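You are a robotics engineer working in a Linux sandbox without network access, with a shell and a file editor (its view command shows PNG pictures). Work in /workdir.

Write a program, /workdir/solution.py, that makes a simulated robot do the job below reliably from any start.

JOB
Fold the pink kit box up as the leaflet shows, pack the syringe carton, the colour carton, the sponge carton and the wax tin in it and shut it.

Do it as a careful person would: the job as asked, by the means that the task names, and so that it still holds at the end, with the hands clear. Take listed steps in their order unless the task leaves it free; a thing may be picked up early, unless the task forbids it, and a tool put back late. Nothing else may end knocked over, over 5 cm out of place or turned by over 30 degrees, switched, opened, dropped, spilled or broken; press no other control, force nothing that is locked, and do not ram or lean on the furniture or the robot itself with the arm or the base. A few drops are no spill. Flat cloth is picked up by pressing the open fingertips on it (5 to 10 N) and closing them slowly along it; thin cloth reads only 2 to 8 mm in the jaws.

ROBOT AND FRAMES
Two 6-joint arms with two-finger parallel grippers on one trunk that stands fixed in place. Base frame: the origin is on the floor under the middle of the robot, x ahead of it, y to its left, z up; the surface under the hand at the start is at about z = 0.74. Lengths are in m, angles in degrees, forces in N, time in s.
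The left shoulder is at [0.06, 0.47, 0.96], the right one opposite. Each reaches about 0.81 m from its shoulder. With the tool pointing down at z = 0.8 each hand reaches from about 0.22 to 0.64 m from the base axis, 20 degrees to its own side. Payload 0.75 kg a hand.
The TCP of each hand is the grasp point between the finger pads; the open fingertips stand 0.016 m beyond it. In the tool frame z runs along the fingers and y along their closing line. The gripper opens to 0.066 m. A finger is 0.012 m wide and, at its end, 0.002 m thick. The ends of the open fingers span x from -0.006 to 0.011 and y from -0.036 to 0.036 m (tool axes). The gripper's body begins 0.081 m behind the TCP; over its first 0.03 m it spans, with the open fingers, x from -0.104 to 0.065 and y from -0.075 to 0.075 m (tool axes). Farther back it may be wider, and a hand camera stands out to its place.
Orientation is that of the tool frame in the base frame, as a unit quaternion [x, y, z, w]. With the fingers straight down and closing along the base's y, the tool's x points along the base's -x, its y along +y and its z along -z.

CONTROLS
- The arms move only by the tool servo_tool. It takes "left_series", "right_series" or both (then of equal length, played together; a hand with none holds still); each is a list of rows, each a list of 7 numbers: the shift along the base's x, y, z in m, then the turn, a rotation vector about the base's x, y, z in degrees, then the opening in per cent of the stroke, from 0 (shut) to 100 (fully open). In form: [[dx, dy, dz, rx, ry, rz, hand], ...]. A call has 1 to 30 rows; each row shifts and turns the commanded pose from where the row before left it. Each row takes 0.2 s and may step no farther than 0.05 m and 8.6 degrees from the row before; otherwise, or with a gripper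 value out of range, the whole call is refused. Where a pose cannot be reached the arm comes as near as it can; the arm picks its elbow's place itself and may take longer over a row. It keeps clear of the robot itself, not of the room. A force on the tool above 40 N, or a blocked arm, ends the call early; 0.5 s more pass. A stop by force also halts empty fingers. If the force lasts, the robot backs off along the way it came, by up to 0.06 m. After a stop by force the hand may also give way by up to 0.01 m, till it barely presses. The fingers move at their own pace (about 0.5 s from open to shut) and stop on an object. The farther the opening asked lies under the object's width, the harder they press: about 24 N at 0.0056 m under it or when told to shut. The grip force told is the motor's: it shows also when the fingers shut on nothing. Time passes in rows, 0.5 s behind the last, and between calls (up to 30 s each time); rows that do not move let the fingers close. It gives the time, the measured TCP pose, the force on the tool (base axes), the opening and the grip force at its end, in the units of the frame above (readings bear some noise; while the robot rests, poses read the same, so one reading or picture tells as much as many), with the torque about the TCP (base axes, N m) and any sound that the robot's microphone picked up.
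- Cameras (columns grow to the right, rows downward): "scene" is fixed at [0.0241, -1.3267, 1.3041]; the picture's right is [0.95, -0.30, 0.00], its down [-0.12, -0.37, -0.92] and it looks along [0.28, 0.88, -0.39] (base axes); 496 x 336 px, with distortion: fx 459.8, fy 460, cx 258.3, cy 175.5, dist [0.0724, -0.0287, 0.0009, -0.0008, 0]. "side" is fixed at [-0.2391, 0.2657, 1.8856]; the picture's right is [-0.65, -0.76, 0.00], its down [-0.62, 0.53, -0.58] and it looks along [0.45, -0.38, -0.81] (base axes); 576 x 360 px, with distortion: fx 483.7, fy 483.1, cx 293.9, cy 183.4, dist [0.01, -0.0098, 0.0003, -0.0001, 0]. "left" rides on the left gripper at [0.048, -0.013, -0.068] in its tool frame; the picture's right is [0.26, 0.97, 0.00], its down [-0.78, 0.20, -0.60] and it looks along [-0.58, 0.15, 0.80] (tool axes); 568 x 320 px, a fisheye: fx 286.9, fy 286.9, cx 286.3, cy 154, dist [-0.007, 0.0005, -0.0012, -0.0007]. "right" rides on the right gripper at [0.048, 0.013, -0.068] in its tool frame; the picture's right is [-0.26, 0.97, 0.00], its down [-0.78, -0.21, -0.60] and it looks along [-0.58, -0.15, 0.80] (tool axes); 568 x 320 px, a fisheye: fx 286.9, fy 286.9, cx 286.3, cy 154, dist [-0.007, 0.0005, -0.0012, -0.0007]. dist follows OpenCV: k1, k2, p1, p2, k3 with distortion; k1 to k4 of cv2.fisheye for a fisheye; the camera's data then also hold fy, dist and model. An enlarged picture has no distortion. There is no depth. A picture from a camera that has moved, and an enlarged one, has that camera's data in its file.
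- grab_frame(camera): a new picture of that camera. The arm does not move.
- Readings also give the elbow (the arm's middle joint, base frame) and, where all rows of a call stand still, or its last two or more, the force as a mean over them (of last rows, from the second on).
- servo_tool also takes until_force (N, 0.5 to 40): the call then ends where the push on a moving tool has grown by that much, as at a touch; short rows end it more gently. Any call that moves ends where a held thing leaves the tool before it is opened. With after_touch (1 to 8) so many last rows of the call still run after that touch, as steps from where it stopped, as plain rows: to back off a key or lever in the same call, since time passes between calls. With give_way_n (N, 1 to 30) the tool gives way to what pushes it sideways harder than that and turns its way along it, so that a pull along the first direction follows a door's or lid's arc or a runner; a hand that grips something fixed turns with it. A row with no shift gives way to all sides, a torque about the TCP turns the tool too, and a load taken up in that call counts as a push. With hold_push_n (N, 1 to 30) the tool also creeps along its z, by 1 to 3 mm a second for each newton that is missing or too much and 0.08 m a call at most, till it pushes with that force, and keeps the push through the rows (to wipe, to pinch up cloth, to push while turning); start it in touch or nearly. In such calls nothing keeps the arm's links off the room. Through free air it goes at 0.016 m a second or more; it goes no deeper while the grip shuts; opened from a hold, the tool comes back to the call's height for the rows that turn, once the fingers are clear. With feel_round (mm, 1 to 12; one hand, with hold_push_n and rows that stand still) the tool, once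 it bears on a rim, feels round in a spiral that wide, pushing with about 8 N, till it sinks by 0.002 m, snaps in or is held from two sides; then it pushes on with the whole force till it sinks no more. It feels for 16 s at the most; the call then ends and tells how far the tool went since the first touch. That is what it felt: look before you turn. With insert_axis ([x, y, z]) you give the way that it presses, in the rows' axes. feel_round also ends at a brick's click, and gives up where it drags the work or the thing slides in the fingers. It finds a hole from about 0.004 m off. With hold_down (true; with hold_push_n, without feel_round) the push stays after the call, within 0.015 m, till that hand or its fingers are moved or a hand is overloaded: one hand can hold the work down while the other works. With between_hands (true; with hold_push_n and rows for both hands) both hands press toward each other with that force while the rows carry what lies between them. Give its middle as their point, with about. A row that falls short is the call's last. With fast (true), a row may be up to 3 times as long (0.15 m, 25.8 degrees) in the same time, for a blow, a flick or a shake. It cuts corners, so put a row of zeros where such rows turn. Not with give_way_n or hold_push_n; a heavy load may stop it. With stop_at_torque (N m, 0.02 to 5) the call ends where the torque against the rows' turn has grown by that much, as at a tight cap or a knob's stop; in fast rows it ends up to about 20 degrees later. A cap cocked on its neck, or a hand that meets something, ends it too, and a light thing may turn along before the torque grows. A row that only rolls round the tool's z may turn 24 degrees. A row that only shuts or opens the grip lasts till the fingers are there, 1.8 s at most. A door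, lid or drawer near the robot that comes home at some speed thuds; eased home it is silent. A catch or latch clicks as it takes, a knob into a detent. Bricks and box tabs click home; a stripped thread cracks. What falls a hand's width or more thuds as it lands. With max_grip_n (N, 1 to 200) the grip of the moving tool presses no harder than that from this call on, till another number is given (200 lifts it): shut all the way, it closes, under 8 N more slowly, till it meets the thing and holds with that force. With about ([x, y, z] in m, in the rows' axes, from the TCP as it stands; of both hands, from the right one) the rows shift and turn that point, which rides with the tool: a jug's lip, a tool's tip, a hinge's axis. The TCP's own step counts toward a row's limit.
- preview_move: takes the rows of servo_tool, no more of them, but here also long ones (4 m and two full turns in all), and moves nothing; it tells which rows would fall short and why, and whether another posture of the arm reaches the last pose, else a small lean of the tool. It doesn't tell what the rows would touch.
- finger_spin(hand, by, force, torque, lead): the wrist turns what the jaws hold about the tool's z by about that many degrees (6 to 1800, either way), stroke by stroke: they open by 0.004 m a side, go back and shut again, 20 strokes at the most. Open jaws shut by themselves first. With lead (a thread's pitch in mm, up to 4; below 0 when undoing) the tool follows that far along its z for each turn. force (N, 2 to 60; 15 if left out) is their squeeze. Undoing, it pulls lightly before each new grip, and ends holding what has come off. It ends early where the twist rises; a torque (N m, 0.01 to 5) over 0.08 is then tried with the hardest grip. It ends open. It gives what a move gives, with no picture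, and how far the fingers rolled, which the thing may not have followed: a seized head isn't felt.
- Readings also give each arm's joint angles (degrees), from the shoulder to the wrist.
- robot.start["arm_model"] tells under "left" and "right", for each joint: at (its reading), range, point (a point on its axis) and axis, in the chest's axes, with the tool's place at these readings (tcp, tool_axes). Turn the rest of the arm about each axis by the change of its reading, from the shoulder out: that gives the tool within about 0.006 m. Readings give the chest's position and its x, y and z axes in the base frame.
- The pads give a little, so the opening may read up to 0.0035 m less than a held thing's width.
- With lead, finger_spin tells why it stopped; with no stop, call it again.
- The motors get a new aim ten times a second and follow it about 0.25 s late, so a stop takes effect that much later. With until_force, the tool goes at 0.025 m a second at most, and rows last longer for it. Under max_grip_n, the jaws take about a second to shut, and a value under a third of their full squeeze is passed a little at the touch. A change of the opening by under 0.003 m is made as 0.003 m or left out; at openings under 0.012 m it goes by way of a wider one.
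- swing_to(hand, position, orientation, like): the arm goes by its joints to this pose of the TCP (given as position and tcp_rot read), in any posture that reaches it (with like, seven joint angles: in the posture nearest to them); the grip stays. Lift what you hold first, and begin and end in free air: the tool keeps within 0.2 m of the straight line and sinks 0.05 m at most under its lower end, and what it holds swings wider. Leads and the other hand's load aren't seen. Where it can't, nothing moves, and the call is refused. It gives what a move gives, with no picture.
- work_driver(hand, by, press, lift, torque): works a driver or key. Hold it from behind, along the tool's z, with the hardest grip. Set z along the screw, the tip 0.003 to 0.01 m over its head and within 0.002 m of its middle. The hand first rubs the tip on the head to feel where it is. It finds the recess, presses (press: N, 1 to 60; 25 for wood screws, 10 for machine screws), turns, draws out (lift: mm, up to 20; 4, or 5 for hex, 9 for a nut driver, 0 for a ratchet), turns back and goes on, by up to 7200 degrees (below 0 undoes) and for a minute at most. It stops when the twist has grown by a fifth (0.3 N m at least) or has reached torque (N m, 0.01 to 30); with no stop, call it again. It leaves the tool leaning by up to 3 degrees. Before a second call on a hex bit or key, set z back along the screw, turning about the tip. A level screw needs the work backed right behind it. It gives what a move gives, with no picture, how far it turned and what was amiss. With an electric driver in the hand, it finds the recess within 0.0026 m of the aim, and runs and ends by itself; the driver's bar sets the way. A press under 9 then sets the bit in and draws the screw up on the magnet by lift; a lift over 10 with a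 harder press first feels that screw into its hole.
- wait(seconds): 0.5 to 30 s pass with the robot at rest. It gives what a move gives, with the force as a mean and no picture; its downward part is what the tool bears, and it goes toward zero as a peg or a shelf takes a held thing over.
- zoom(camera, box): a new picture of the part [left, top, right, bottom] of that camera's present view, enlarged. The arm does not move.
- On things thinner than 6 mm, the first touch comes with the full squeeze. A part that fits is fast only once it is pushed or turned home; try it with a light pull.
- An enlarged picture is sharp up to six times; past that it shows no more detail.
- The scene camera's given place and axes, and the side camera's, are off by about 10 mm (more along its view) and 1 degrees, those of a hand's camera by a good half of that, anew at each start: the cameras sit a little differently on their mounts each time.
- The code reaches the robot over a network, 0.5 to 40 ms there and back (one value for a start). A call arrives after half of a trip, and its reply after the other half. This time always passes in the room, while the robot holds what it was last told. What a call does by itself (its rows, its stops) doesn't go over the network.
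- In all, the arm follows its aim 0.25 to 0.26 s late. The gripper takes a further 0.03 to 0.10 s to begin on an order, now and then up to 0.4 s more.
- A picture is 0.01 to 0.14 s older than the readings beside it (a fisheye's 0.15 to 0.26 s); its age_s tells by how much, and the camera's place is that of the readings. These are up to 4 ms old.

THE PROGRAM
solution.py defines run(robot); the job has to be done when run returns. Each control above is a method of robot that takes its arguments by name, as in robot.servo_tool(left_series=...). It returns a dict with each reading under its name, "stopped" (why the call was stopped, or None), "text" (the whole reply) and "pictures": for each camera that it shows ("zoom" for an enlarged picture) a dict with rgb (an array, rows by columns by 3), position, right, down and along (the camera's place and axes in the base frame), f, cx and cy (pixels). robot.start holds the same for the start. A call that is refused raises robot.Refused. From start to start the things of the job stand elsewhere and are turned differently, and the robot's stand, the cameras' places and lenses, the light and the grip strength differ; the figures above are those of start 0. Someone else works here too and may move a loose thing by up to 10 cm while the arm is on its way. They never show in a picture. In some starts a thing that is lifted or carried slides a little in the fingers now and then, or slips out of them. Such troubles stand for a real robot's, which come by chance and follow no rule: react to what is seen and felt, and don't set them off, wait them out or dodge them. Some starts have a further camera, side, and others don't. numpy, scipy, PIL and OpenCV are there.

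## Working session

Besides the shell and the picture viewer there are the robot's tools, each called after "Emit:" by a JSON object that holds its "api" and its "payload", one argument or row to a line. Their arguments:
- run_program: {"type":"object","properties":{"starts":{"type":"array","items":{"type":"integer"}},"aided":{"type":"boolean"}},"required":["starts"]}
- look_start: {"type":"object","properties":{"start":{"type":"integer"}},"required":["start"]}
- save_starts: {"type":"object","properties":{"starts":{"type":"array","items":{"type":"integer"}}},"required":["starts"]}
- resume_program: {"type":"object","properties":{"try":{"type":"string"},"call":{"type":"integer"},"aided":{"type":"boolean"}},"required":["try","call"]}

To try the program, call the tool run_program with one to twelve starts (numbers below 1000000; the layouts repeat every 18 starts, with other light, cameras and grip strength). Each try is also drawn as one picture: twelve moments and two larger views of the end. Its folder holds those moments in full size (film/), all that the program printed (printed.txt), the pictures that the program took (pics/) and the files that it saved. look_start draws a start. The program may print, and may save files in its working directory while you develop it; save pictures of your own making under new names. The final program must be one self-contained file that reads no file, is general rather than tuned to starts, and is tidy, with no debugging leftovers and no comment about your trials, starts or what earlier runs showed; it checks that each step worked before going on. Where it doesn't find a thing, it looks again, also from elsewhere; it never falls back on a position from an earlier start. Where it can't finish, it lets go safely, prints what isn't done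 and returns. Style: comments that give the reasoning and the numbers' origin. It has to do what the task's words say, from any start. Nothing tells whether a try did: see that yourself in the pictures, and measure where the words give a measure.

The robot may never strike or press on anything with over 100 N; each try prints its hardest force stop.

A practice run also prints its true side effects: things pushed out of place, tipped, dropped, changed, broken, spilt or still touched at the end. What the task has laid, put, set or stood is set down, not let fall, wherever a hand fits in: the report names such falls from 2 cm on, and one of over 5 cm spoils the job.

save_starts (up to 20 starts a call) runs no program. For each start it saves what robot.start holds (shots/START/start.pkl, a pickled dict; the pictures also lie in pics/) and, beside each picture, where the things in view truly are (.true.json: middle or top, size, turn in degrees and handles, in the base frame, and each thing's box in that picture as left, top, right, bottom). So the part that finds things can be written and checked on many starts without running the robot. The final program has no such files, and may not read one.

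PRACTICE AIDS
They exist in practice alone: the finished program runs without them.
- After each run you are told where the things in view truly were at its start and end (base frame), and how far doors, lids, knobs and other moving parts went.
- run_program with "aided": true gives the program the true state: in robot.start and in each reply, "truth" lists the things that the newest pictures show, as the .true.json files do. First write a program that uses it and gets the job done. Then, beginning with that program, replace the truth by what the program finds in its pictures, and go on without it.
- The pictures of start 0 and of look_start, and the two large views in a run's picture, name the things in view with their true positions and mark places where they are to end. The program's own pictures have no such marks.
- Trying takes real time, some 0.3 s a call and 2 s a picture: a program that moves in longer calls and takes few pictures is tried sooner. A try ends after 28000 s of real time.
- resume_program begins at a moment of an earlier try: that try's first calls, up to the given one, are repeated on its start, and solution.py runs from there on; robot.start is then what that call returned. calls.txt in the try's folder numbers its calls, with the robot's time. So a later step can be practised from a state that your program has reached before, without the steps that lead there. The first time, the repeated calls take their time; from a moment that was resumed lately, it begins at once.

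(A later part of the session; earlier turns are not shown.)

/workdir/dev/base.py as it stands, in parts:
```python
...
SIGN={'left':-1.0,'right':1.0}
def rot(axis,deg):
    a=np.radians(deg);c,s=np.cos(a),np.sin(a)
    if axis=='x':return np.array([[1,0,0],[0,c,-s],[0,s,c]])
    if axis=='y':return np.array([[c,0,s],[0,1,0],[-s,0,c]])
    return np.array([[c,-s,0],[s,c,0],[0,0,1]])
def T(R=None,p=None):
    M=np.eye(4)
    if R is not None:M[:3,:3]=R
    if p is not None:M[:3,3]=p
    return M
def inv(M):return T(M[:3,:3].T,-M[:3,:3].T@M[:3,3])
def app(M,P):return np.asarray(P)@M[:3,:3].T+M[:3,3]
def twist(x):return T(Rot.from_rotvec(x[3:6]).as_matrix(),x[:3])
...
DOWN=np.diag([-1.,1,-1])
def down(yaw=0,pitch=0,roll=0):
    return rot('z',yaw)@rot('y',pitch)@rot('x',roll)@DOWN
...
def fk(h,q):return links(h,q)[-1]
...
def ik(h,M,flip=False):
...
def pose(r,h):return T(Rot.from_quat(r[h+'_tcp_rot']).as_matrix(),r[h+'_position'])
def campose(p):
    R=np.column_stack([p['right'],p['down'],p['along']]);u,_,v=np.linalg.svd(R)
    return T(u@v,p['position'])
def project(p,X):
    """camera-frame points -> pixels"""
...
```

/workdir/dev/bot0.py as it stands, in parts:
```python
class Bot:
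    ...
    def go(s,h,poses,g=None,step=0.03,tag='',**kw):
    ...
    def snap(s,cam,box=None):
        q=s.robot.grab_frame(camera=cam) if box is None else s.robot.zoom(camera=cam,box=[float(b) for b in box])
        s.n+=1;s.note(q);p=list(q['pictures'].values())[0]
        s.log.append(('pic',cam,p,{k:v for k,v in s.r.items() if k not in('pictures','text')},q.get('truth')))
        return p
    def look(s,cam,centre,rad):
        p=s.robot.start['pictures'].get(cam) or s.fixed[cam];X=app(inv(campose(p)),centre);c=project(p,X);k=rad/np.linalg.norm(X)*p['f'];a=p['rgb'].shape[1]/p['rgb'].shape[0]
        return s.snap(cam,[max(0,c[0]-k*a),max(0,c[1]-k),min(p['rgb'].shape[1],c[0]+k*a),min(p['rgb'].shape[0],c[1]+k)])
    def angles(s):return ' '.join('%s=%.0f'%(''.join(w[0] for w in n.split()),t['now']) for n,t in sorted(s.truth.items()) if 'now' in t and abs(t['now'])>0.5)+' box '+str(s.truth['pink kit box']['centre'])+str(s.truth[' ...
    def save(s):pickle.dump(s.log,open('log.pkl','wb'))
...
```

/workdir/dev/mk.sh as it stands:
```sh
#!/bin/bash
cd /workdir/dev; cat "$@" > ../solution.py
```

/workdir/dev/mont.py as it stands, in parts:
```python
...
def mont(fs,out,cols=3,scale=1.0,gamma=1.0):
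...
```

```bash
cd /workdir
cat > dev/vis.py <<'E'
from scipy.ndimage import map_coordinates
TIP=np.array([0.0036,0,0.016])
def finger_model(w):
    X=[];N=[];Tn=[]
    for s in(-1,1):
        A=np.array([8.5,s*w*500,16]);B=np.array([-1.35,s*w*500,16]);A2=A+[0,s*2.1,0]
        a=np.array([0.2,s*0.44,-1]);b=np.array([-0.36,s*0.1,-1])
        for p,q,n in[(A2+a,A2+a*25,[0,s,0.3]),(A+(B-A)*0.15,A+(B-A)*0.85,[0,0,1]),(B+b,B+b*35,[-1,0,0])]:
            for k in np.linspace(0,1,12):X.append(p+(q-p)*k);N.append(n);Tn.append((q-p)/np.linalg.norm(q-p))
    return np.array(X)/1000,np.array(Tn),np.array(N,float)
def chan(p,name):
    if name not in p:
        a=p['rgb'].astype(np.float32)
        p[name]=cv2.GaussianBlur({'pink':lambda:a[...,0]-a[...,1],'dark':lambda:-a.mean(2)}[name](),(0,0),0.8)
    return p[name]
def search(p,name,X,Tn,N,rng,least):
    """X,Tn,N in the camera frame"""
    a=project(p,X);t=project(p,X+Tn*1e-4)-a;o=project(p,X+N*1e-4)-a
    n=np.c_[-t[:,1],t[:,0]];n/=np.linalg.norm(n,axis=1)[:,None]+1e-12;n*=np.sign((n*o).sum(1))[:,None]
    k=np.arange(-rng-3,rng+3.1,0.5);Q=a[:,None]+n[:,None]*k[None,:,None];H,W=p['rgb'].shape[:2]
    ok=(a[:,0]>4)&(a[:,0]<W-5)&(a[:,1]>4)&(a[:,1]<H-5)&(X[:,2]>0.01)
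    pr=map_coordinates(chan(p,name),[Q[...,1],Q[...,0]],order=1,mode='nearest')
    g=(pr[:,:-4]-pr[:,4:]);j=(g*np.exp(-0.5*(k[2:-2]/rng)**2))[:,1:-1].argmax(1)+1;r=np.arange(len(j));y0,y1,y2=g[r,j-1],g[r,j],g[r,j+1]
    off=k[j+2]+0.25*np.clip((y0-y2)/np.minimum(y0-2*y1+y2,-1e-6),-2,2);ok&=y1>least
    return ok,a+n*off[:,None],n
def fit_fingers(p,HE0,w):
    X,Tn,N=finger_model(w);y=np.zeros(6)
    for rng in(30,20,10,5,3):
        C=inv(HE0@twist(y));ok,q,n=search(p,'dark',app(C,X),Tn@C[:3,:3].T,N@C[:3,:3].T,rng,15)
        s=least_squares(lambda y:np.r_[((project(p,app(inv(HE0@twist(y)),X[ok]))-q[ok])*n[ok]).sum(1),y*100],y,loss='cauchy',f_scale=rng/6);y=s.x
    return HE0@twist(y),int((abs(s.fun[:-6])<0.5).sum())
def finger_mask(p,HE,w,grow=4):
    m=np.zeros(p['rgb'].shape[:2],np.uint8);C=inv(HE)
    for s in(-1,1):
        secs=[]
        for hgt,xa,xb in((0,8.5,-1.35),(40,17,-16),(52,28,-20),(62,30,-24),(80,24,-26)):
            secs.append([[x,s*(w*500+y),16-hgt] for x in(xa,xb) for y in(0,2.1+0.44*min(hgt,58))])
        secs=np.array(secs)/1000
        for a,b in zip(secs[:-1],secs[1:]):
            for k in np.arange(0,1,0.25):
                P=np.r_[a+(b-a)*k,a+(b-a)*(k+0.25)]
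                cv2.fillConvexPoly(m,cv2.convexHull(np.clip(project(p,app(C,P)),-3000,3000).astype(np.int32)),1)
    return cv2.dilate(m,np.ones((2*grow+1,2*grow+1),np.uint8))
TH=0.003
def _half(pts,s):return np.array(pts,float)*[s,1]/1000
def _both(pts):a=np.array(pts,float);return np.r_[a,(a*[-1,1])[::-1]]/1000
# name: parent, hinge point, outward direction, outline
PANELS={'base':(None,None,None,_both([(91.6,76.6),(91.6,-76.6)]))}
for nm,s in(('left',1),('right',-1)):
    PANELS[nm+' side']=('base',(s*91.6,0),(s,0),_half([(91.6,73.3),(138.3,73.3),(138.3,-73.3),(91.6,-73.3)],s))
    PANELS[nm+' front ear']=(nm+' side',(s*115,73.3),(0,1),_half([(94.6,73.3),(94.6,132.3),(126.2,132.3),(136.4,112.5),(136.4,73.3)],s))
    PANELS[nm+' back ear']=(nm+' side',(s*115,-73.3),(0,-1),_half([(94.6,-73.3),(94.6,-126.6),(126.7,-126.6),(136.5,-106.4),(136.5,-73.3)],s))
PANELS['front wall']=('base',(0,76.6),(0,1),_both([(92.7,123.7),(92.7,81.5),(91.6,76.6)]))
PANELS['wall top']=('front wall',(0,123.7),(0,1),_both([(88.3,130.4),(88.7,123.7)]))
PANELS['inner wall']=('wall top',(0,130.4),(0,1),_both([(33,174.4),(34.5,177.4),(65.9,177.4),(67.3,174.4),(85.4,174.4),(88.3,130.4)]))
PANELS['back wall']=('base',(0,-76.6),(0,-1),_both([(91.6,-76.6),(91.6,-123.6)]))
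PANELS['lid']=('back wall',(0,-123.6),(0,-1),_both([(87.9,-123.6),(87.9,-266.9)]))
for nm,s in(('left',1),('right',-1)):
    PANELS[nm+' lid wing']=('lid',(s*87,-195),(s,0),_half([(87.9,-128.8),(95,-130.4),(103.9,-136.3),(114.9,-149.8),(126.4,-171.3),(126.4,-243.8),(87.9,-258.9)],s))
PANELS['lid flap']=('lid',(0,-266.9),(0,-1),_both([(82.3,-266.9),(70.9,-304.4)]))
HINGES=[n for n in PANELS if n!='base']
def frames(ang):
    F={'base':np.eye(4)}
    for n in HINGES:
        par,pt,d,_=PANELS[n];c=np.array([pt[0]/1000,pt[1]/1000,TH/2]);R=Rot.from_rotvec(np.radians(ang.get(n,0))*np.array([d[1],-d[0],0.])).as_matrix()
        F[n]=F[par]@T(R,c-R@c)
    return F
def inside(poly,P):
    a=poly[None];b=np.roll(poly,-1,0)[None];P=P[:,None]
    c=((a[...,1]>P[...,1])!=(b[...,1]>P[...,1]))&(P[...,0]<(b[...,0]-a[...,0])*(P[...,1]-a[...,1])/(b[...,1]-a[...,1]+1e-15)+a[...,0])
    return c.sum(1)%2==1
def edge_samples(ds=0.003):
    out={}
    for n,(_,_,_,poly) in PANELS.items():
        loops=[poly]+([_half([(32,72.2),(32,67.6),(68.5,67.6),(68.5,72.2)],s) for s in(1,-1)] if n=='base' else[]);S=[]
        for li,L in enumerate(loops):
            sg=np.sign(np.sum(L[:,0]*np.roll(L[:,1],-1)-L[:,1]*np.roll(L[:,0],-1)))*(1 if li==0 else -1)
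            for a,b in zip(L,np.roll(L,-1,0)):
                l=np.linalg.norm(b-a);k=int(l/ds);t=(b-a)/l
                for i in range(k):S.append([*(a+(b-a)*(i+0.5)/k),*t,sg*t[1],-sg*t[0]])
        S=np.array(S);fold=np.zeros(len(S),bool)
        for m,(_,_,_,pm) in PANELS.items():
            if m!=n and(PANELS[m][0]==n or PANELS[n][0]==m):fold|=inside(pm,S[:,:2]+S[:,4:]*0.0006)
        out[n]=S[~fold]
    return out
EDGES=edge_samples()
def visible_edges(ang,eye,names=None):
    """eye in box frame -> panel index, local point, tangent, normal"""
    F=frames(ang);I=[];P=[];Tn=[];N=[];W=[];loc={n:app(inv(F[n]),eye) for n in PANELS}
    for i,n in enumerate(PANELS):
        if names and n not in names:continue
        S=EDGES[n];e=loc[n];z=TH if e[2]>TH/2 else 0;X=np.c_[S[:,:2],np.full(len(S),z)]
        keep=abs(e[2]-z)/np.linalg.norm(X-e,axis=1)>0.12
        I+=[i]*keep.sum();P.append(X[keep]);Tn.append(np.c_[S[keep,2:4],np.zeros(keep.sum())]);N.append(np.c_[S[keep,4:6],np.zeros(keep.sum())]);W.append(app(F[n],X[keep]))
    I=np.array(I,int);P,Tn,N,W=map(np.concatenate,(P,Tn,N,W));ok=np.ones(len(I),bool)
    for i,n in enumerate(PANELS):
        X=app(inv(F[n]),W);e=loc[n]
        for z in(0,TH):
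            t=(z-X[:,2])/(e[2]-X[:,2]+1e-12);hit=(t>0.003)&(t<1)&(I!=i)&ok
            j=np.where(hit)[0];ok[j[inside(PANELS[n][3],(X[j]+(e-X[j])*t[j,None])[:,:2])]]=False
    return I[ok],P[ok],Tn[ok],N[ok]
def place(ang,I,P):
    F=np.array(list(frames(ang).values()))[I];return np.einsum('nij,nj->ni',F[:,:3,:3],P)+F[:,:3,3],F[:,:3,:3]
def fit_box(p,C0,ang,mask=None,free=(),rngs=(20,12,6,3,3),sig=(0.01,3)):
    """C0: camera in box frame"""
    x=np.zeros(6+len(free));w=np.r_[[0.3/sig[0]]*3,[0.3/np.radians(sig[1])]*3,[0.3/10]*len(free)]
    def st(x):return C0@twist(x[:6]),{**ang,**{n:ang.get(n,0)+a for n,a in zip(free,x[6:])}}
    for rng in rngs:
        C,a=st(x);I,P,Tn,N=visible_edges(a,C[:3,3]);X,R=place(a,I,P);Ci=inv(C);R=Ci[:3,:3]@R
        ok,q,n=search(p,'pink',app(Ci,X),np.einsum('nij,nj->ni',R,Tn),np.einsum('nij,nj->ni',R,N),rng,10)
        if mask is not None:
            qi=np.clip(np.round(q).astype(int),0,np.array(mask.shape[::-1])-1);ok&=mask[qi[:,1],qi[:,0]]==0
        def f(x):
            C,a=st(x);Y=place(a,I[ok],P[ok])[0] if free else X[ok]
            return np.r_[((project(p,app(inv(C),Y))-q[ok])*n[ok]).sum(1),x*w]
        s=least_squares(f,x,loss='cauchy',f_scale=rng/6,x_scale='jac',max_nfev=15);x=s.x
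    return *st(x),int((abs(s.fun[:ok.sum()])<0.7).sum())
def draw(p,C,ang):
    im=p['rgb'][...,::-1].copy();I,P,_,_=visible_edges(ang,C[:3,3])
    for a in project(p,app(inv(C),place(ang,I,P)[0])):
        if abs(a).max()<2000:cv2.circle(im,(int(round(a[0])),int(round(a[1]))),0,(0,255,0),-1)
    return im
E
cat > dev/bot1.py <<'E'
MM=1e-3
def hand(tip,yaw=0,lean=0,toward=0,side=0,w=0.0):
    """tool pose from the tip point (mm). yaw: heading of the camera's view; the hand leans by lean towards heading toward. side: +-1 = that finger's inner corner"""
    R=rot('z',toward)@rot('y',lean)@rot('z',-toward)@rot('z',yaw)@DOWN
    return T(R,np.array(tip)*MM-R@(TIP+[0,side*w/2,0]))
class Bot1(Bot):
    def setup(s,B,he=None):
        s.B=B;s.HE={};s.e={h:np.zeros(6) for h in SIGN};s.ang={}
        for h in SIGN:
            if he:s.HE[h]=np.array(he[h]);continue
            p=s.robot.start['pictures'][h];s.HE[h],n=fit_fingers(p,inv(pose(s.r,h))@campose(p),s.r[h+'_gripper_width'])
    def q(s,h):return ik(h,pose(s.r,h))
    def true(s,h):return inv(s.B)@fk(h,s.q(h)+s.e[h])
    def tip(s,h,side=0):return app(s.true(h),TIP+[0,side*s.r[h+'_gripper_width']/2,0])*1000
    def see(s,h,free=(),tag=''):
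        p=s.snap(h);s.ang.update({n:t['now'] for n,t in s.truth.items() if 'now' in t})
        M0=s.true(h);C,a,n=fit_box(p,M0@s.HE[h],s.ang,finger_mask(p,s.HE[h],s.r[h+'_gripper_width']),free)
        M=C@inv(s.HE[h])
        if n>40:s.e[h]=ik(h,s.B@M)-s.q(h)
        cv2.imwrite('fit_%03d.png'%s.n,draw(p,C,a))
        s.p(s.n,tag,'  see',h[0],n,'tip',np.round(s.tip(h),1),'d',np.round((app(M,TIP)-app(M0,TIP))*1000,1),s.angles())
    def c(s,h,M):
        q=ik(h,s.B@M)
        if q is None:raise RuntimeError('unreachable')
        return fk(h,q-s.e[h])
    def to(s,h,Ms,**kw):
        if isinstance(Ms,np.ndarray) and Ms.ndim==2:Ms=[Ms]
        return s.go(h,[s.c(h,M) for M in Ms],**kw)
    def exact(s,h,M,n=3,**kw):
        s.to(h,M,**kw);s.see(h)
        for i in range(n):
            if np.linalg.norm(app(s.true(h),TIP)-app(M,TIP))<0.001:break
            s.go(h,fk(h,ik(h,s.cmd[h])+ik(h,s.B@M)-s.q(h)-s.e[h]));s.see(h)
    def rel(s,h,Ms,**kw):
        """same change of the command as of the true pose"""
        if isinstance(Ms,np.ndarray) and Ms.ndim==2:Ms=[Ms]
        D=inv(s.true(h));return s.go(h,[s.cmd[h]@D@M for M in Ms],**kw)
    def shift(s,h,d,**kw):return s.go(h,T(None,s.B[:3,:3]@np.array(d)*MM)@s.cmd[h],**kw)
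    def turn(s,h,axis,deg,about,d=(0,0,0),n=1,**kw):
        c=app(pose(s.r,h)@inv(s.true(h)),np.array(about)*MM);c=c+s.cmd[h][:3,3]-pose(s.r,h)[:3,3];Ms=[]
        for k in np.arange(1,n+1)/n:
            R=Rot.from_rotvec(s.B[:3,:3]@np.array(axis,float)*np.radians(deg*k)).as_matrix();Ms.append(T(R,c-R@c+s.B[:3,:3]@np.array(d)*MM*k)@s.cmd[h])
        return s.go(h,Ms,**kw)
    def watch(s,at=(0,0,20),rad=0.1,cam='scene',tag=''):
        s.look(cam,app(s.B,np.array(at)*MM),rad);s.p(s.n,tag,'  watch',s.angles())
def run(robot):
    np.set_printoptions(suppress=True)
    b=Bot1(robot)
    try:main(b)
    finally:b.save()
E
cat > dev/e3.py <<'E'
def main(b):
    b.setup(T(rot('z',-5.09),[0.4002,-0.0854,0.74]))
    b.go('left',T(down(),[0.35,0.35,1.0]))
    h='right';W=lambda t='':b.watch((90,0,25),0.05,tag=t)
    b.to(h,hand((60,-20,110),90));b.see(h)
    # yaw 90: tool y = -U; the far finger is side -1
    b.exact(h,hand((82,0,14),90,2.6,0,+1,0.066))
    W('above')
    b.shift(h,(0,0,-11),step=0.004);b.see(h);W()
    b.shift(h,(0,0,-6),step=0.003);b.see(h);W()
    b.go(h,b.cmd[h],g=75,max_grip_n=4);b.go(h,b.cmd[h]);b.see(h);W('closed')
    b.turn(h,(0,1,0),-8,b.tip(h,1),n=3);b.see(h);W('turned')
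    b.go(h,b.cmd[h],g=60);b.see(h);W()
    b.go(h,b.cmd[h],g=40);b.see(h);W()
    b.go(h,b.cmd[h],g=20);b.see(h);W()
    b.go(h,b.cmd[h],g=100);b.see(h);W()
E
dev/mk.sh base.py vis.py bot0.py bot1.py e3.py
cat > dev/show.py <<'E'
import sys,glob,os;sys.path.insert(0,'/workdir/dev')
from base import *;from mont import mont
d=sorted(glob.glob('/workdir/runs/*'))[-1] if len(sys.argv)<6 else glob.glob('/workdir/runs/%03d*'%int(sys.argv[5]))[0]
what=sys.argv[1];cols=int(sys.argv[2]);sc=float(sys.argv[3]);sel=sys.argv[4] if len(sys.argv)>4 else ':'
fs=sorted(sum([glob.glob(d+'/'+w) for w in what.split(',')],[]),key=lambda f:''.join(c for c in f.split('/')[-1] if c.isdigit()))
fs=[f for f in fs if '/000_' not in f]
fs=[fs[int(i)] for i in sel.split(',') if int(i)<len(fs)] if ':' not in sel else eval('fs[%s]'%sel)
mont(fs,'/workdir/v/m.png',cols,sc,0.8);print(d,len(fs))
E
```

```text
(no output)
```

Emit:
{"api": "run_program", "payload": {
  "starts": [4],
  "aided": true
}}

```text
start 4: the program ran to its end; ended at 21 s after 37 calls; force stops 0; side effects: kit box is still touched; picture: runs/006_start4/film.png
truly, at the start (base frame, m): pink kit box middle [0.4, -0.085, 0.741], turned 175.0 degrees; syringe carton middle [0.437, 0.173, 0.749], turned -162.0 degrees; pink kit box inside top [0.4, -0.087, 0.743], turned 175.0 degrees; colour carton middle [0.324, 0.275, 0.749], turned -94.0 degrees; sponge carton middle [0.541, 0.097, 0.749], turned -90.0 degrees; wax tin middle [0.625, 0.196, 0.749], turned 97.0 degrees; pink kit box right side middle [0.285, -0.075, 0.741], turned to 0.0 degrees (shut 90.0, open 0.0); pink kit box right back ear middle [0.277, -0.174, 0.741], turned to 0.0 degrees (shut 90.0, open 0.0); pink kit box back wall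 middle [0.391, -0.185, 0.741], turned to -0.0 degrees (shut 90.0, open 0.0); pink kit box front wall middle [0.409, 0.014, 0.741], turned to -0.0 degrees (shut 90.0, open 0.0); pink kit box right front ear middle [0.295, 0.027, 0.741], turned to -0.0 degrees (shut 90.0, open 0.0); pink kit box wall top middle [0.412, 0.041, 0.741], turned to -0.0 degrees (shut 90.0, open 0.0); pink kit box left side middle [0.515, -0.096, 0.741], turned to 0.0 degrees (shut 90.0, open 0.0); pink kit box inner wall middle [0.414, 0.068, 0.741], turned to 0.0 degrees (shut 90.0, open 0.0); pink kit box right lid wing middle [0.278, -0.274, 0.741], turned to 0.0 degrees (shut 90.0, open 0.0); pink kit box lid middle [0.383, -0.28, 0.741], turned to 0.0 degrees (shut 90.0, open 0.0)
truly, at the end (base frame, m): pink kit box middle [0.4, -0.083, 0.741], turned 175.0 degrees; syringe carton middle [0.437, 0.173, 0.749], turned -162.0 degrees; pink kit box inside top [0.4, -0.084, 0.743], turned 175.0 degrees; colour carton middle [0.324, 0.275, 0.749], turned -94.0 degrees; sponge carton middle [0.541, 0.097, 0.749], turned -90.0 degrees; wax tin middle [0.625, 0.196, 0.749], turned 97.0 degrees; pink kit box left side middle [0.515, -0.092, 0.742], turned to 1.2 degrees (shut 90.0, open 0.0); pink kit box left front ear middle [0.523, 0.01, 0.742], turned to -0.0 degrees (shut 90.0, open 0.0); pink kit box left back ear middle [0.506, -0.192, 0.742], turned to 0.0 degrees (shut 90.0, open 0.0); pink kit box front wall middle [0.408, 0.017, 0.742], turned to 0.0 degrees (shut 90.0, open 0.0); pink kit box back wall middle [0.391, -0.183, 0.741], turned to 0.0 degrees (shut 90.0, open 0.0); pink kit box wall top middle [0.41, 0.044, 0.742], turned to -0.0 degrees (shut 90.0, open 0.0); pink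 kit box inner wall middle [0.413, 0.07, 0.742], turned to -0.0 degrees (shut 90.0, open 0.0); pink kit box left lid wing middle [0.488, -0.289, 0.742], turned to 0.0 degrees (shut 90.0, open 0.0); box leaflet middle [0.748, -0.111, 0.873], turned -101.0 degrees; pink kit box lid middle [0.384, -0.277, 0.742], turned to -0.0 degrees (shut 90.0, open 0.0)
truly, parts that move: pink kit box right side turns from 90 (shut) to 0 (open) degrees: 0 at the start, 0 to 0 on the way, 0 at the end; pink kit box right back ear turns from 90 (shut) to 0 (open) degrees: 0 at the start, 0 to 0 on the way, 0 at the end; pink kit box back wall turns from 90 (shut) to 0 (open) degrees: -0 at the start, -0 to -0 on the way, 0 at the end; pink kit box front wall turns from 90 (shut) to 0 (open) degrees: -0 at the start, -0 to -0 on the way, 0 at the end; pink kit box right front ear turns from 90 (shut) to 0 (open) degrees: -0 at the start, -0 to -0 on the way, -0 at the end; pink kit box wall top turns from 90 (shut) to 0 (open) degrees: -0 at the start, -0 to -0 on the way, -0 at the end; pink kit box left side turns from 90 (shut) to 0 (open) degrees: 0 at the start, 0 to 1.3 on the way, 1.2 at the end; pink kit box inner wall turns from 90 (shut) to 0 (open) degrees: 0 at the start, 0 to 0 on the way, -0 at the end
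```

```bash
cd /workdir; sed 's/ box \[/ [/' runs/006_start4/out.txt | cut -c1-170; python3 dev/show.py 'pics/*zoom.png' 3 0.8 0,2,3,4,5,6
```

```text
1  l at [ 352.6  348.7 1001.6] err [ 2.6 -1.3  1.6] [0.1 0.2 0. ] F [3.0, -0.7, 0.1] w 0.0659 
2  r at [ 453.7 -107.6  866.3] err [-4.8 -0.5  0.3] [ 0.   1.9 -0.1] F [-2.5, -2.8, -0.3] w 0.0659 
3    see r 193 tip [ 54.3 -21.8 109.9] d [-0.4 -0.7 -0.4]  [0.4, -0.085, 0.741]175.0
4  r at [512.7 -93.2 768.7] err [-6.1 -1.8 -1.5] [-0.2  2.  -0.1] F [-3.9, -2.6, -0.7] w 0.0659 
5    see r 153 tip [106.2  -3.7  20.8] d [-2.3 -1.1  9.8]  [0.4, -0.085, 0.741]175.0
6  r at [520.7 -88.9 767. ] err [-6.6  0.1  4.9] [0.5 1.8 0.6] F [-5.4, -4.9, 1.3] w 0.0659 
7    see r 134 tip [118.6   0.1   6.7] d [  4.4  -1.9 -12.3]  [0.4, -0.085, 0.741]175.0
8  r at [521.7 -93.4 765.5] err [-1.8 -5.1 -2.3] [0.2 2.  0.2] F [-3.4, -3.5, 0.8] w 0.0659 
9    see r 131 tip [122.4  -0.4   7.9] d [2.3 4.3 2.5]  [0.4, -0.085, 0.741]175.0
10  r at [515.3 -95.7 759.8] err [ -0.5  -8.3 -12.4] [-0.3  2.6 -0.4] F [6.1, 2.9, -1.1] w 0.0659 
11    see r 134 tip [117.5  -6.2   2.3] d [ 1.4 -2.7 -0. ]  [0.4, -0.085, 0.741]175.0
12 above   watch  [0.4, -0.085, 0.741]175.0
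13  r at [515.3 -92.3 759.2] err [-0.5 -4.9 -2. ] [ 0.2  1.9 -0.2] F [2.5, 0.8, 6.2] w 0.0659 
14    see r 137 tip [115.3  -3.1   2.2] d [-2.2 -0.5  0.6]  [0.4, -0.085, 0.741]175.0
15    watch  [0.4, -0.085, 0.742]175.0
16  r at [515.3 -92.3 759.1] err [-0.5 -4.9  3.9] [ 0.2  1.9 -0.2] F [-5.2, -6.9, 6.0] w 0.0655 
17    see r 135 tip [115.6  -3.5   1.8] d [ 0.3 -0.4 -0.3]  [0.4, -0.085, 0.742]175.0
18    watch  [0.4, -0.085, 0.742]175.0
19  r at [516.4 -89.9 759.4] err [ 0.6 -2.5  4.2] [ 0.2  1.6 -0.2] F [-0.6, -1.9, 8.5] w 0.0488 
20  r at [516.5 -89.9 759.4] err [ 0.7 -2.5  4.2] [ 0.2  1.6 -0.2] F [1.5, 0.5, 8.0] w 0.0488 
21    see r 119 tip [113.4  -2.9   2.1] d [-3.2 -2.  -0. ]  [0.403, -0.083, 0.741]175.0
22 closed   watch  [0.403, -0.083, 0.741]175.0
23  r at [513.9 -90.  762.4] err [ 0.4 -2.8  3.8] [0.4 2.1 0.2] F [0.1, -0.4, 10.7] w 0.0485 
24    see r 121 tip [113.2  -2.3   5. ] d [ 1.9  2.  -0.7] ls=1 [0.403, -0.083, 0.741]175.0
25 turned   watch ls=1 [0.403, -0.083, 0.741]175.0
26  r at [513.6 -88.5 762.1] err [ 0.1 -1.3  3.5] [0.3 1.7 0.4] F [1.2, 0.9, 9.1] w 0.0389 
27    see r 109 tip [110.1  -1.8   5.2] d [-2.9 -1.   0.5] ls=1 [0.406, -0.082, 0.741]175.0
28    watch ls=1 [0.406, -0.082, 0.741]175.0
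29  r at [512.2 -87.1 761.7] err [-1.3  0.1  3.1] [0.5 1.8 0.4] F [0.4, 1.3, 8.8] w 0.0274 
30    see r 82 tip [104.2  -1.2   5.5] d [-4.3 -0.7  0.7] ls=1 [0.41, -0.081, 0.741]175.0
31    watch ls=1 [0.41, -0.081, 0.741]175.0
32  r at [510.8 -86.1 760.8] err [-2.7  1.1  2.2] [0.3 1.7 0.4] F [-1.7, -0.3, 3.2] w 0.0129 
33    see r 15 tip [102.8  -0.4   4.6] d [-3.3 -0.1 -2. ] ls=1 [0.415, -0.08, 0.741]174.0
34    watch ls=1 [0.415, -0.08, 0.741]174.0
35  r at [517.5 -89.6 763.8] err [ 4.  -2.4  5.2] [ 0.7  0.9 -0.2] F [3.2, 1.3, 8.8] w 0.0655 
36    see r 129 tip [120.7  -2.8   6.9] d [10.8  0.2 -0.6] ls=1 [0.4, -0.083, 0.741]175.0
37    watch ls=1 [0.4, -0.083, 0.741]175.0
/workdir/runs/006_start4 6
```

View /workdir/v/m.png

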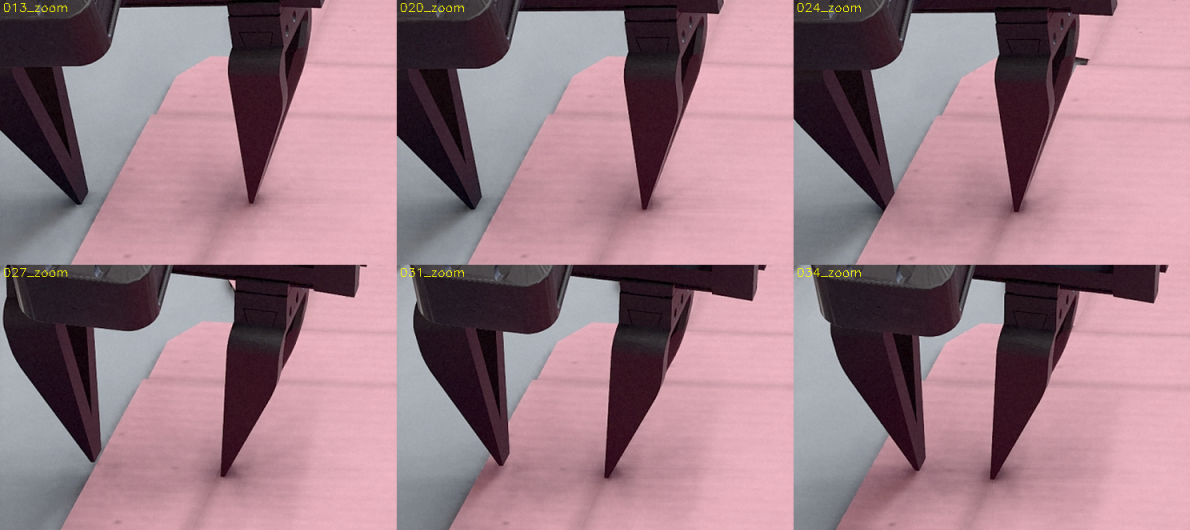

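```bash
cd /workdir
cat > dev/e4.py <<'E'
def main(b):
    b.setup(T(rot('z',-5.09),[0.4002,-0.0854,0.74]))
    b.go('left',T(down(),[0.35,0.35,1.0]))
    h='right';rs=np.random.RandomState(1);D=[]
    for M0 in(hand((0,-120,90),90,15,90),hand((60,-60,80),180,10,180),hand((-20,-60,90),0,20,0),hand((30,-130,70),60,25,-90)):
        b.to(h,M0);b.see(h);q0=ik(h,b.cmd[h]);q=q0.copy()
        for i in range(32):
            sc=[0.3,0.6,1.2,2.5][rs.randint(4)]
            q=q+np.clip(rs.randn(6),-1.5,1.5)*sc*np.array([1,1,1,2,2,2])-0.15*sc*(q-q0)
            if i%8!=7:b.go(h,fk(h,q),step=0.01)
            else:b.go(h,b.cmd[h]);q=ik(h,b.cmd[h])
            b.see(h);D.append((ik(h,b.cmd[h]),b.q(h),b.e[h].copy(),b.r[h+'_wrist_force'],b.r[h+'_moment'],b.r['time_s']))
    pickle.dump(D,open('D.pkl','wb'));b.log=[]
E
dev/mk.sh base.py vis.py bot0.py bot1.py e4.py;  python3 dev/show.py 'fit*' 3 0.8 0,1,2,3,4,8
```

```text
/workdir/runs/006_start4 6
```

Emit:
{"api": "run_program", "payload": {
  "starts": [4]
}}

```text
start 4: the program crashed; ended at 4 s after 3 calls; force stops 0; side effects: none; picture: runs/007_start4/film.png
truly, at the start (base frame, m): pink kit box middle [0.4, -0.085, 0.741], turned 175.0 degrees; syringe carton middle [0.437, 0.173, 0.749], turned -162.0 degrees; pink kit box inside top [0.4, -0.087, 0.743], turned 175.0 degrees; colour carton middle [0.324, 0.275, 0.749], turned -94.0 degrees; sponge carton middle [0.541, 0.097, 0.749], turned -90.0 degrees; wax tin middle [0.625, 0.196, 0.749], turned 97.0 degrees; pink kit box right side middle [0.285, -0.075, 0.741], turned to 0.0 degrees (shut 90.0, open 0.0); pink kit box right back ear middle [0.277, -0.174, 0.741], turned to 0.0 degrees (shut 90.0, open 0.0); pink kit box back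 wall middle [0.391, -0.185, 0.741], turned to -0.0 degrees (shut 90.0, open 0.0); pink kit box front wall middle [0.409, 0.014, 0.741], turned to -0.0 degrees (shut 90.0, open 0.0); pink kit box right front ear middle [0.295, 0.027, 0.741], turned to -0.0 degrees (shut 90.0, open 0.0); pink kit box wall top middle [0.412, 0.041, 0.741], turned to -0.0 degrees (shut 90.0, open 0.0); pink kit box left side middle [0.515, -0.096, 0.741], turned to 0.0 degrees (shut 90.0, open 0.0); pink kit box inner wall middle [0.414, 0.068, 0.741], turned to 0.0 degrees (shut 90.0, open 0.0); pink kit box right lid wing middle [0.278, -0.274, 0.741], turned to 0.0 degrees (shut 90.0, open 0.0); pink kit box lid middle [0.383, -0.28, 0.741], turned to 0.0 degrees (shut 90.0, open 0.0)
truly, at the end (base frame, m): pink kit box middle [0.4, -0.085, 0.741], turned 175.0 degrees; syringe carton middle [0.437, 0.173, 0.749], turned -162.0 degrees; pink kit box inside top [0.4, -0.087, 0.743], turned 175.0 degrees; colour carton middle [0.324, 0.275, 0.749], turned -94.0 degrees; sponge carton middle [0.541, 0.097, 0.749], turned -90.0 degrees; wax tin middle [0.625, 0.196, 0.749], turned 97.0 degrees; pink kit box back wall middle [0.391, -0.185, 0.741], turned to -0.0 degrees (shut 90.0, open 0.0); pink kit box lid middle [0.383, -0.28, 0.741], turned to 0.0 degrees (shut 90.0, open 0.0); pink kit box left back ear middle [0.506, -0.195, 0.741], turned to 0.0 degrees (shut 90.0, open 0.0); pink kit box right back ear middle [0.277, -0.174, 0.741], turned to 0.0 degrees (shut 90.0, open 0.0); pink kit box left lid wing middle [0.487, -0.292, 0.741], turned to 0.0 degrees (shut 90.0, open 0.0); pink kit box right lid wing middle [0.278, -0.274, 0.741], turned to 0.0 degrees (shut 90.0, open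 0.0); pink kit box left side middle [0.515, -0.096, 0.741], turned to 0.0 degrees (shut 90.0, open 0.0); pink kit box right side middle [0.285, -0.075, 0.741], turned to 0.0 degrees (shut 90.0, open 0.0); pink kit box lid flap middle [0.375, -0.37, 0.741], turned to 0.0 degrees (shut 90.0, open 0.0); pink kit box front wall middle [0.409, 0.014, 0.741], turned to -0.0 degrees (shut 90.0, open 0.0)
truly, parts that move: pink kit box right side turns from 90 (shut) to 0 (open) degrees: 0 at the start, 0 to 0 on the way, 0 at the end; pink kit box right back ear turns from 90 (shut) to 0 (open) degrees: 0 at the start, 0 to 0 on the way, 0 at the end; pink kit box back wall turns from 90 (shut) to 0 (open) degrees: -0 at the start, -0 to -0 on the way, -0 at the end; pink kit box front wall turns from 90 (shut) to 0 (open) degrees: -0 at the start, -0 to -0 on the way, -0 at the end; pink kit box right front ear turns from 90 (shut) to 0 (open) degrees: -0 at the start, -0 to -0 on the way, -0 at the end; pink kit box wall top turns from 90 (shut) to 0 (open) degrees: -0 at the start, -0 to -0 on the way, -0 at the end; pink kit box left side turns from 90 (shut) to 0 (open) degrees: 0 at the start, 0 to 0 on the way, 0 at the end; pink kit box inner wall turns from 90 (shut) to 0 (open) degrees: 0 at the start, 0 to 0 on the way, 0 at the end
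Traceback (most recent call last):
  File "solution.py", line 291, in run
    try:main(b)
        ~~~~^^^
  File "solution.py", line 298, in main
    b.to(h,M0);b.see(h);q0=ik(h,b.cmd[h]);q=q0.copy()
               ~~~~~^^^
  File "solution.py", line 263, in see
    s.p(s.n,tag,'  see',h[0],n,'tip',np.round(s.tip(h),1),'d',np.round((app(M,TIP)-app(M0,TIP))*1000,1),s.angles())
                                                                                                        ~~~~~~~~^^
  File "solution.py", line 237, in angles
    def angles(s):return ' '.join('%s=%.0f'%(''.join(w[0] for w in n.split()),t['now']) for n,t in sorted(s.truth.items()) if 'now' in t and abs(t['now'])>0.5)+' box '+str(s.truth['pink kit box']['centre'])+str(s.truth['pink kit box']['yaw'])
                                                                                                                                                                            ~~~~~~~^^^^^^^^^^^^^^^^
KeyError: 'pink kit box'
```

View /workdir/v/m.png

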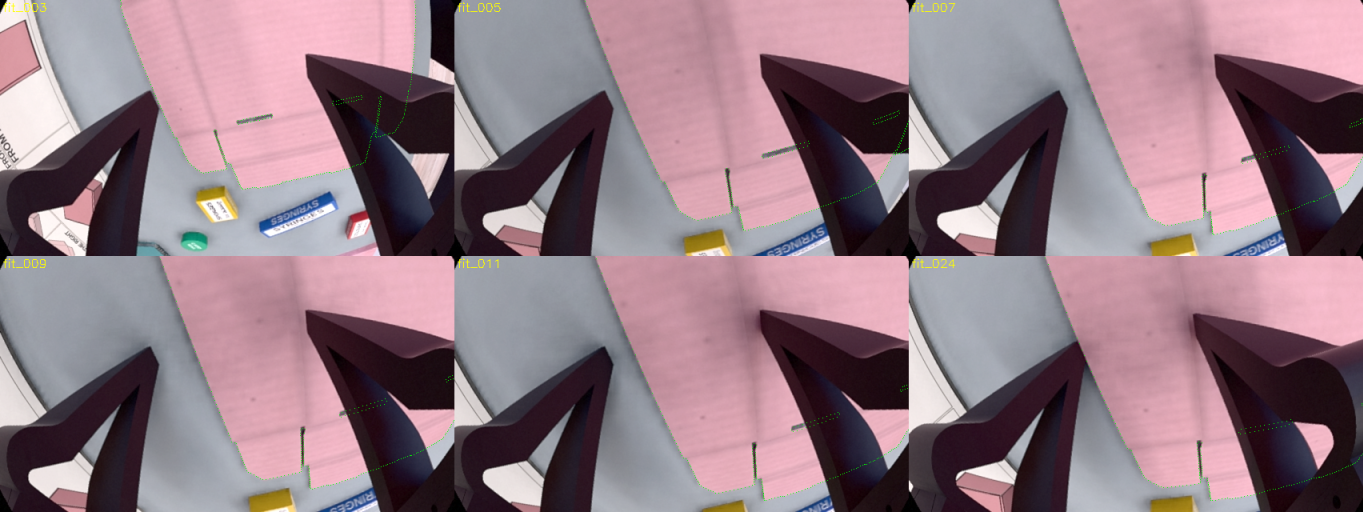

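```bash
cd /workdir; python3 - <<'E'
s=open('dev/bot1.py').read()
s=s.replace("        p=s.snap(h);s.ang","        s.r=s.robot.wait(seconds=0.5);s.n+=1;p=s.snap(h);s.ang")
open('dev/bot1.py','w').write(s)
E
dev/mk.sh base.py vis.py bot0.py bot1.py e4.py
```

```text
(no output)
```

Emit:
{"api": "run_program", "payload": {
  "starts": [4],
  "aided": true
}}

```text
start 4: the program ran to its end; ended at 291 s after 397 calls; force stops 0; side effects: none; picture: runs/008_start4/film.png
truly, at the start (base frame, m): pink kit box middle [0.4, -0.085, 0.741], turned 175.0 degrees; syringe carton middle [0.437, 0.173, 0.749], turned -162.0 degrees; pink kit box inside top [0.4, -0.087, 0.743], turned 175.0 degrees; colour carton middle [0.324, 0.275, 0.749], turned -94.0 degrees; sponge carton middle [0.541, 0.097, 0.749], turned -90.0 degrees; wax tin middle [0.625, 0.196, 0.749], turned 97.0 degrees; pink kit box right side middle [0.285, -0.075, 0.741], turned to 0.0 degrees (shut 90.0, open 0.0); pink kit box right back ear middle [0.277, -0.174, 0.741], turned to 0.0 degrees (shut 90.0, open 0.0); pink kit box back wall middle [0.391, -0.185, 0.741], turned to -0.0 degrees (shut 90.0, open 0.0); pink kit box front wall middle [0.409, 0.014, 0.741], turned to -0.0 degrees (shut 90.0, open 0.0); pink kit box right front ear middle [0.295, 0.027, 0.741], turned to -0.0 degrees (shut 90.0, open 0.0); pink kit box wall top middle [0.412, 0.041, 0.741], turned to -0.0 degrees (shut 90.0, open 0.0); pink kit box left side middle [0.515, -0.096, 0.741], turned to 0.0 degrees (shut 90.0, open 0.0); pink kit box inner wall middle [0.414, 0.068, 0.741], turned to 0.0 degrees (shut 90.0, open 0.0); pink kit box right lid wing middle [0.278, -0.274, 0.741],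 turned to 0.0 degrees (shut 90.0, open 0.0); pink kit box lid middle [0.383, -0.28, 0.741], turned to 0.0 degrees (shut 90.0, open 0.0)
truly, at the end (base frame, m): pink kit box middle [0.4, -0.085, 0.741], turned 175.0 degrees; syringe carton middle [0.437, 0.173, 0.749], turned -162.0 degrees; pink kit box inside top [0.4, -0.087, 0.743], turned 175.0 degrees; colour carton middle [0.324, 0.275, 0.749], turned -94.0 degrees; sponge carton middle [0.541, 0.097, 0.749], turned -90.0 degrees; wax tin middle [0.625, 0.196, 0.749], turned 97.0 degrees; pink kit box back wall middle [0.391, -0.185, 0.741], turned to -0.0 degrees (shut 90.0, open 0.0); pink kit box lid middle [0.383, -0.28, 0.741], turned to 0.0 degrees (shut 90.0, open 0.0); pink kit box left back ear middle [0.506, -0.195, 0.741], turned to 0.0 degrees (shut 90.0, open 0.0); pink kit box left lid wing middle [0.487, -0.292, 0.741], turned to 0.0 degrees (shut 90.0, open 0.0); pink kit box lid flap middle [0.375, -0.37, 0.741], turned to 0.0 degrees (shut 90.0, open 0.0); pink kit box right lid wing middle [0.278, -0.274, 0.741], turned to 0.0 degrees (shut 90.0, open 0.0); pink kit box right back ear middle [0.277, -0.174, 0.741], turned to 0.0 degrees (shut 90.0, open 0.0); pink kit box left side middle [0.515, -0.096, 0.741], turned to 0.0 degrees (shut 90.0, open 0.0); pink kit box right side middle [0.285, -0.075, 0.741], turned to 0.0 degrees (shut 90.0, open 0.0); pink kit box front wall middle [0.409, 0.014, 0.741], turned to -0.0 degrees (shut 90.0, open 0.0)
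truly, parts that move: pink kit box right side turns from 90 (shut) to 0 (open) degrees: 0 at the start, 0 to 0 on the way, 0 at the end; pink kit box right back ear turns from 90 (shut) to 0 (open) degrees: 0 at the start, 0 to 0 on the way, 0 at the end; pink kit box back wall turns from 90 (shut) to 0 (open) degrees: -0 at the start, -0 to -0 on the way, -0 at the end; pink kit box front wall turns from 90 (shut) to 0 (open) degrees: -0 at the start, -0 to -0 on the way, -0 at the end; pink kit box right front ear turns from 90 (shut) to 0 (open) degrees: -0 at the start, -0 to -0 on the way, -0 at the end; pink kit box wall top turns from 90 (shut) to 0 (open) degrees: -0 at the start, -0 to -0 on the way, -0 at the end; pink kit box left side turns from 90 (shut) to 0 (open) degrees: 0 at the start, 0 to 0 on the way, 0 at the end; pink kit box inner wall turns from 90 (shut) to 0 (open) degrees: 0 at the start, 0 to 0 on the way, 0 at the end
```

```bash
cd /workdir; python3 -c "import matplotlib" 2>&1 | tail -1; cat > dev/plot.py <<'E'
import numpy as np,cv2
def scat(x,y,title='',W=270,H=230,line=False,c=None):
    im=np.full((H,W,3),255,np.uint8);x=np.asarray(x,float);y=np.asarray(y,float)
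    x0,x1,y0,y1=x.min(),x.max(),np.percentile(y,0.5),np.percentile(y,99.5)
    P=np.c_[10+(x-x0)/(x1-x0+1e-9)*(W-20),H-20-(y-y0)/(y1-y0+1e-9)*(H-45)].astype(int)
    for i,p in enumerate(P):cv2.circle(im,tuple(map(int,p)),2,[(255,0,0),(0,150,0),(0,0,255),(0,0,0)][0 if c is None else c[i]%4],-1)
    if line:cv2.polylines(im,[P.astype(np.int32)],False,(150,150,150))
    cv2.putText(im,'%s y %.2f..%.2f'%(title,y0,y1),(3,14),0,0.4,(0,0,0));cv2.putText(im,'x %.2f..%.2f'%(x0,x1),(3,H-4),0,0.4,(0,0,0));cv2.rectangle(im,(0,0),(W-1,H-1),(200,200,200))
    return im
E
cat > dev/t6.py <<'E'
import sys;sys.path.insert(0,'/workdir/dev')
from base import *;from mont import mont;from plot import scat
D=pickle.load(open('runs/008_start4/D.pkl','rb'))
c,q,e=[np.array([d[i] for d in D]) for i in range(3)]
def jac(h,q):
    M=fk(h,q);J=[]
    for j in range(6):
        d=np.zeros(6);d[j]=0.01;N=fk(h,q+d);J.append(np.r_[N[:3,3]-M[:3,3],Rot.from_matrix(N[:3,:3]@M[:3,:3].T).as_rotvec()]/np.radians(0.01))
    return np.array(J).T
tau=np.array([jac('right',d[1]).T@np.r_[d[3],d[4]] for d in D])
g=np.arange(len(D))//32;dc=np.r_[np.zeros((1,6)),np.diff(c,axis=0)];k=np.arange(len(D))%32>0
ims=[scat(dc[k,j],(c-q)[k,j],'j%d lag vs dcmd'%(j+1),c=g[k]) for j in range(6)]+[scat((c-q)[:,j],tau[:,j],'tau vs lag',c=g) for j in range(6)]+[scat((c-q)[:,j],e[:,j],'e vs lag',c=g) for j in range(6)]+[scat(dc[k,j],e[k,j],'e vs dcmd',c=g[k]) for j in range(6)]
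mont(ims,'v/m.png',6,1)
E
python3 dev/t6.py
```

```text
ModuleNotFoundError: No module named 'matplotlib'
```

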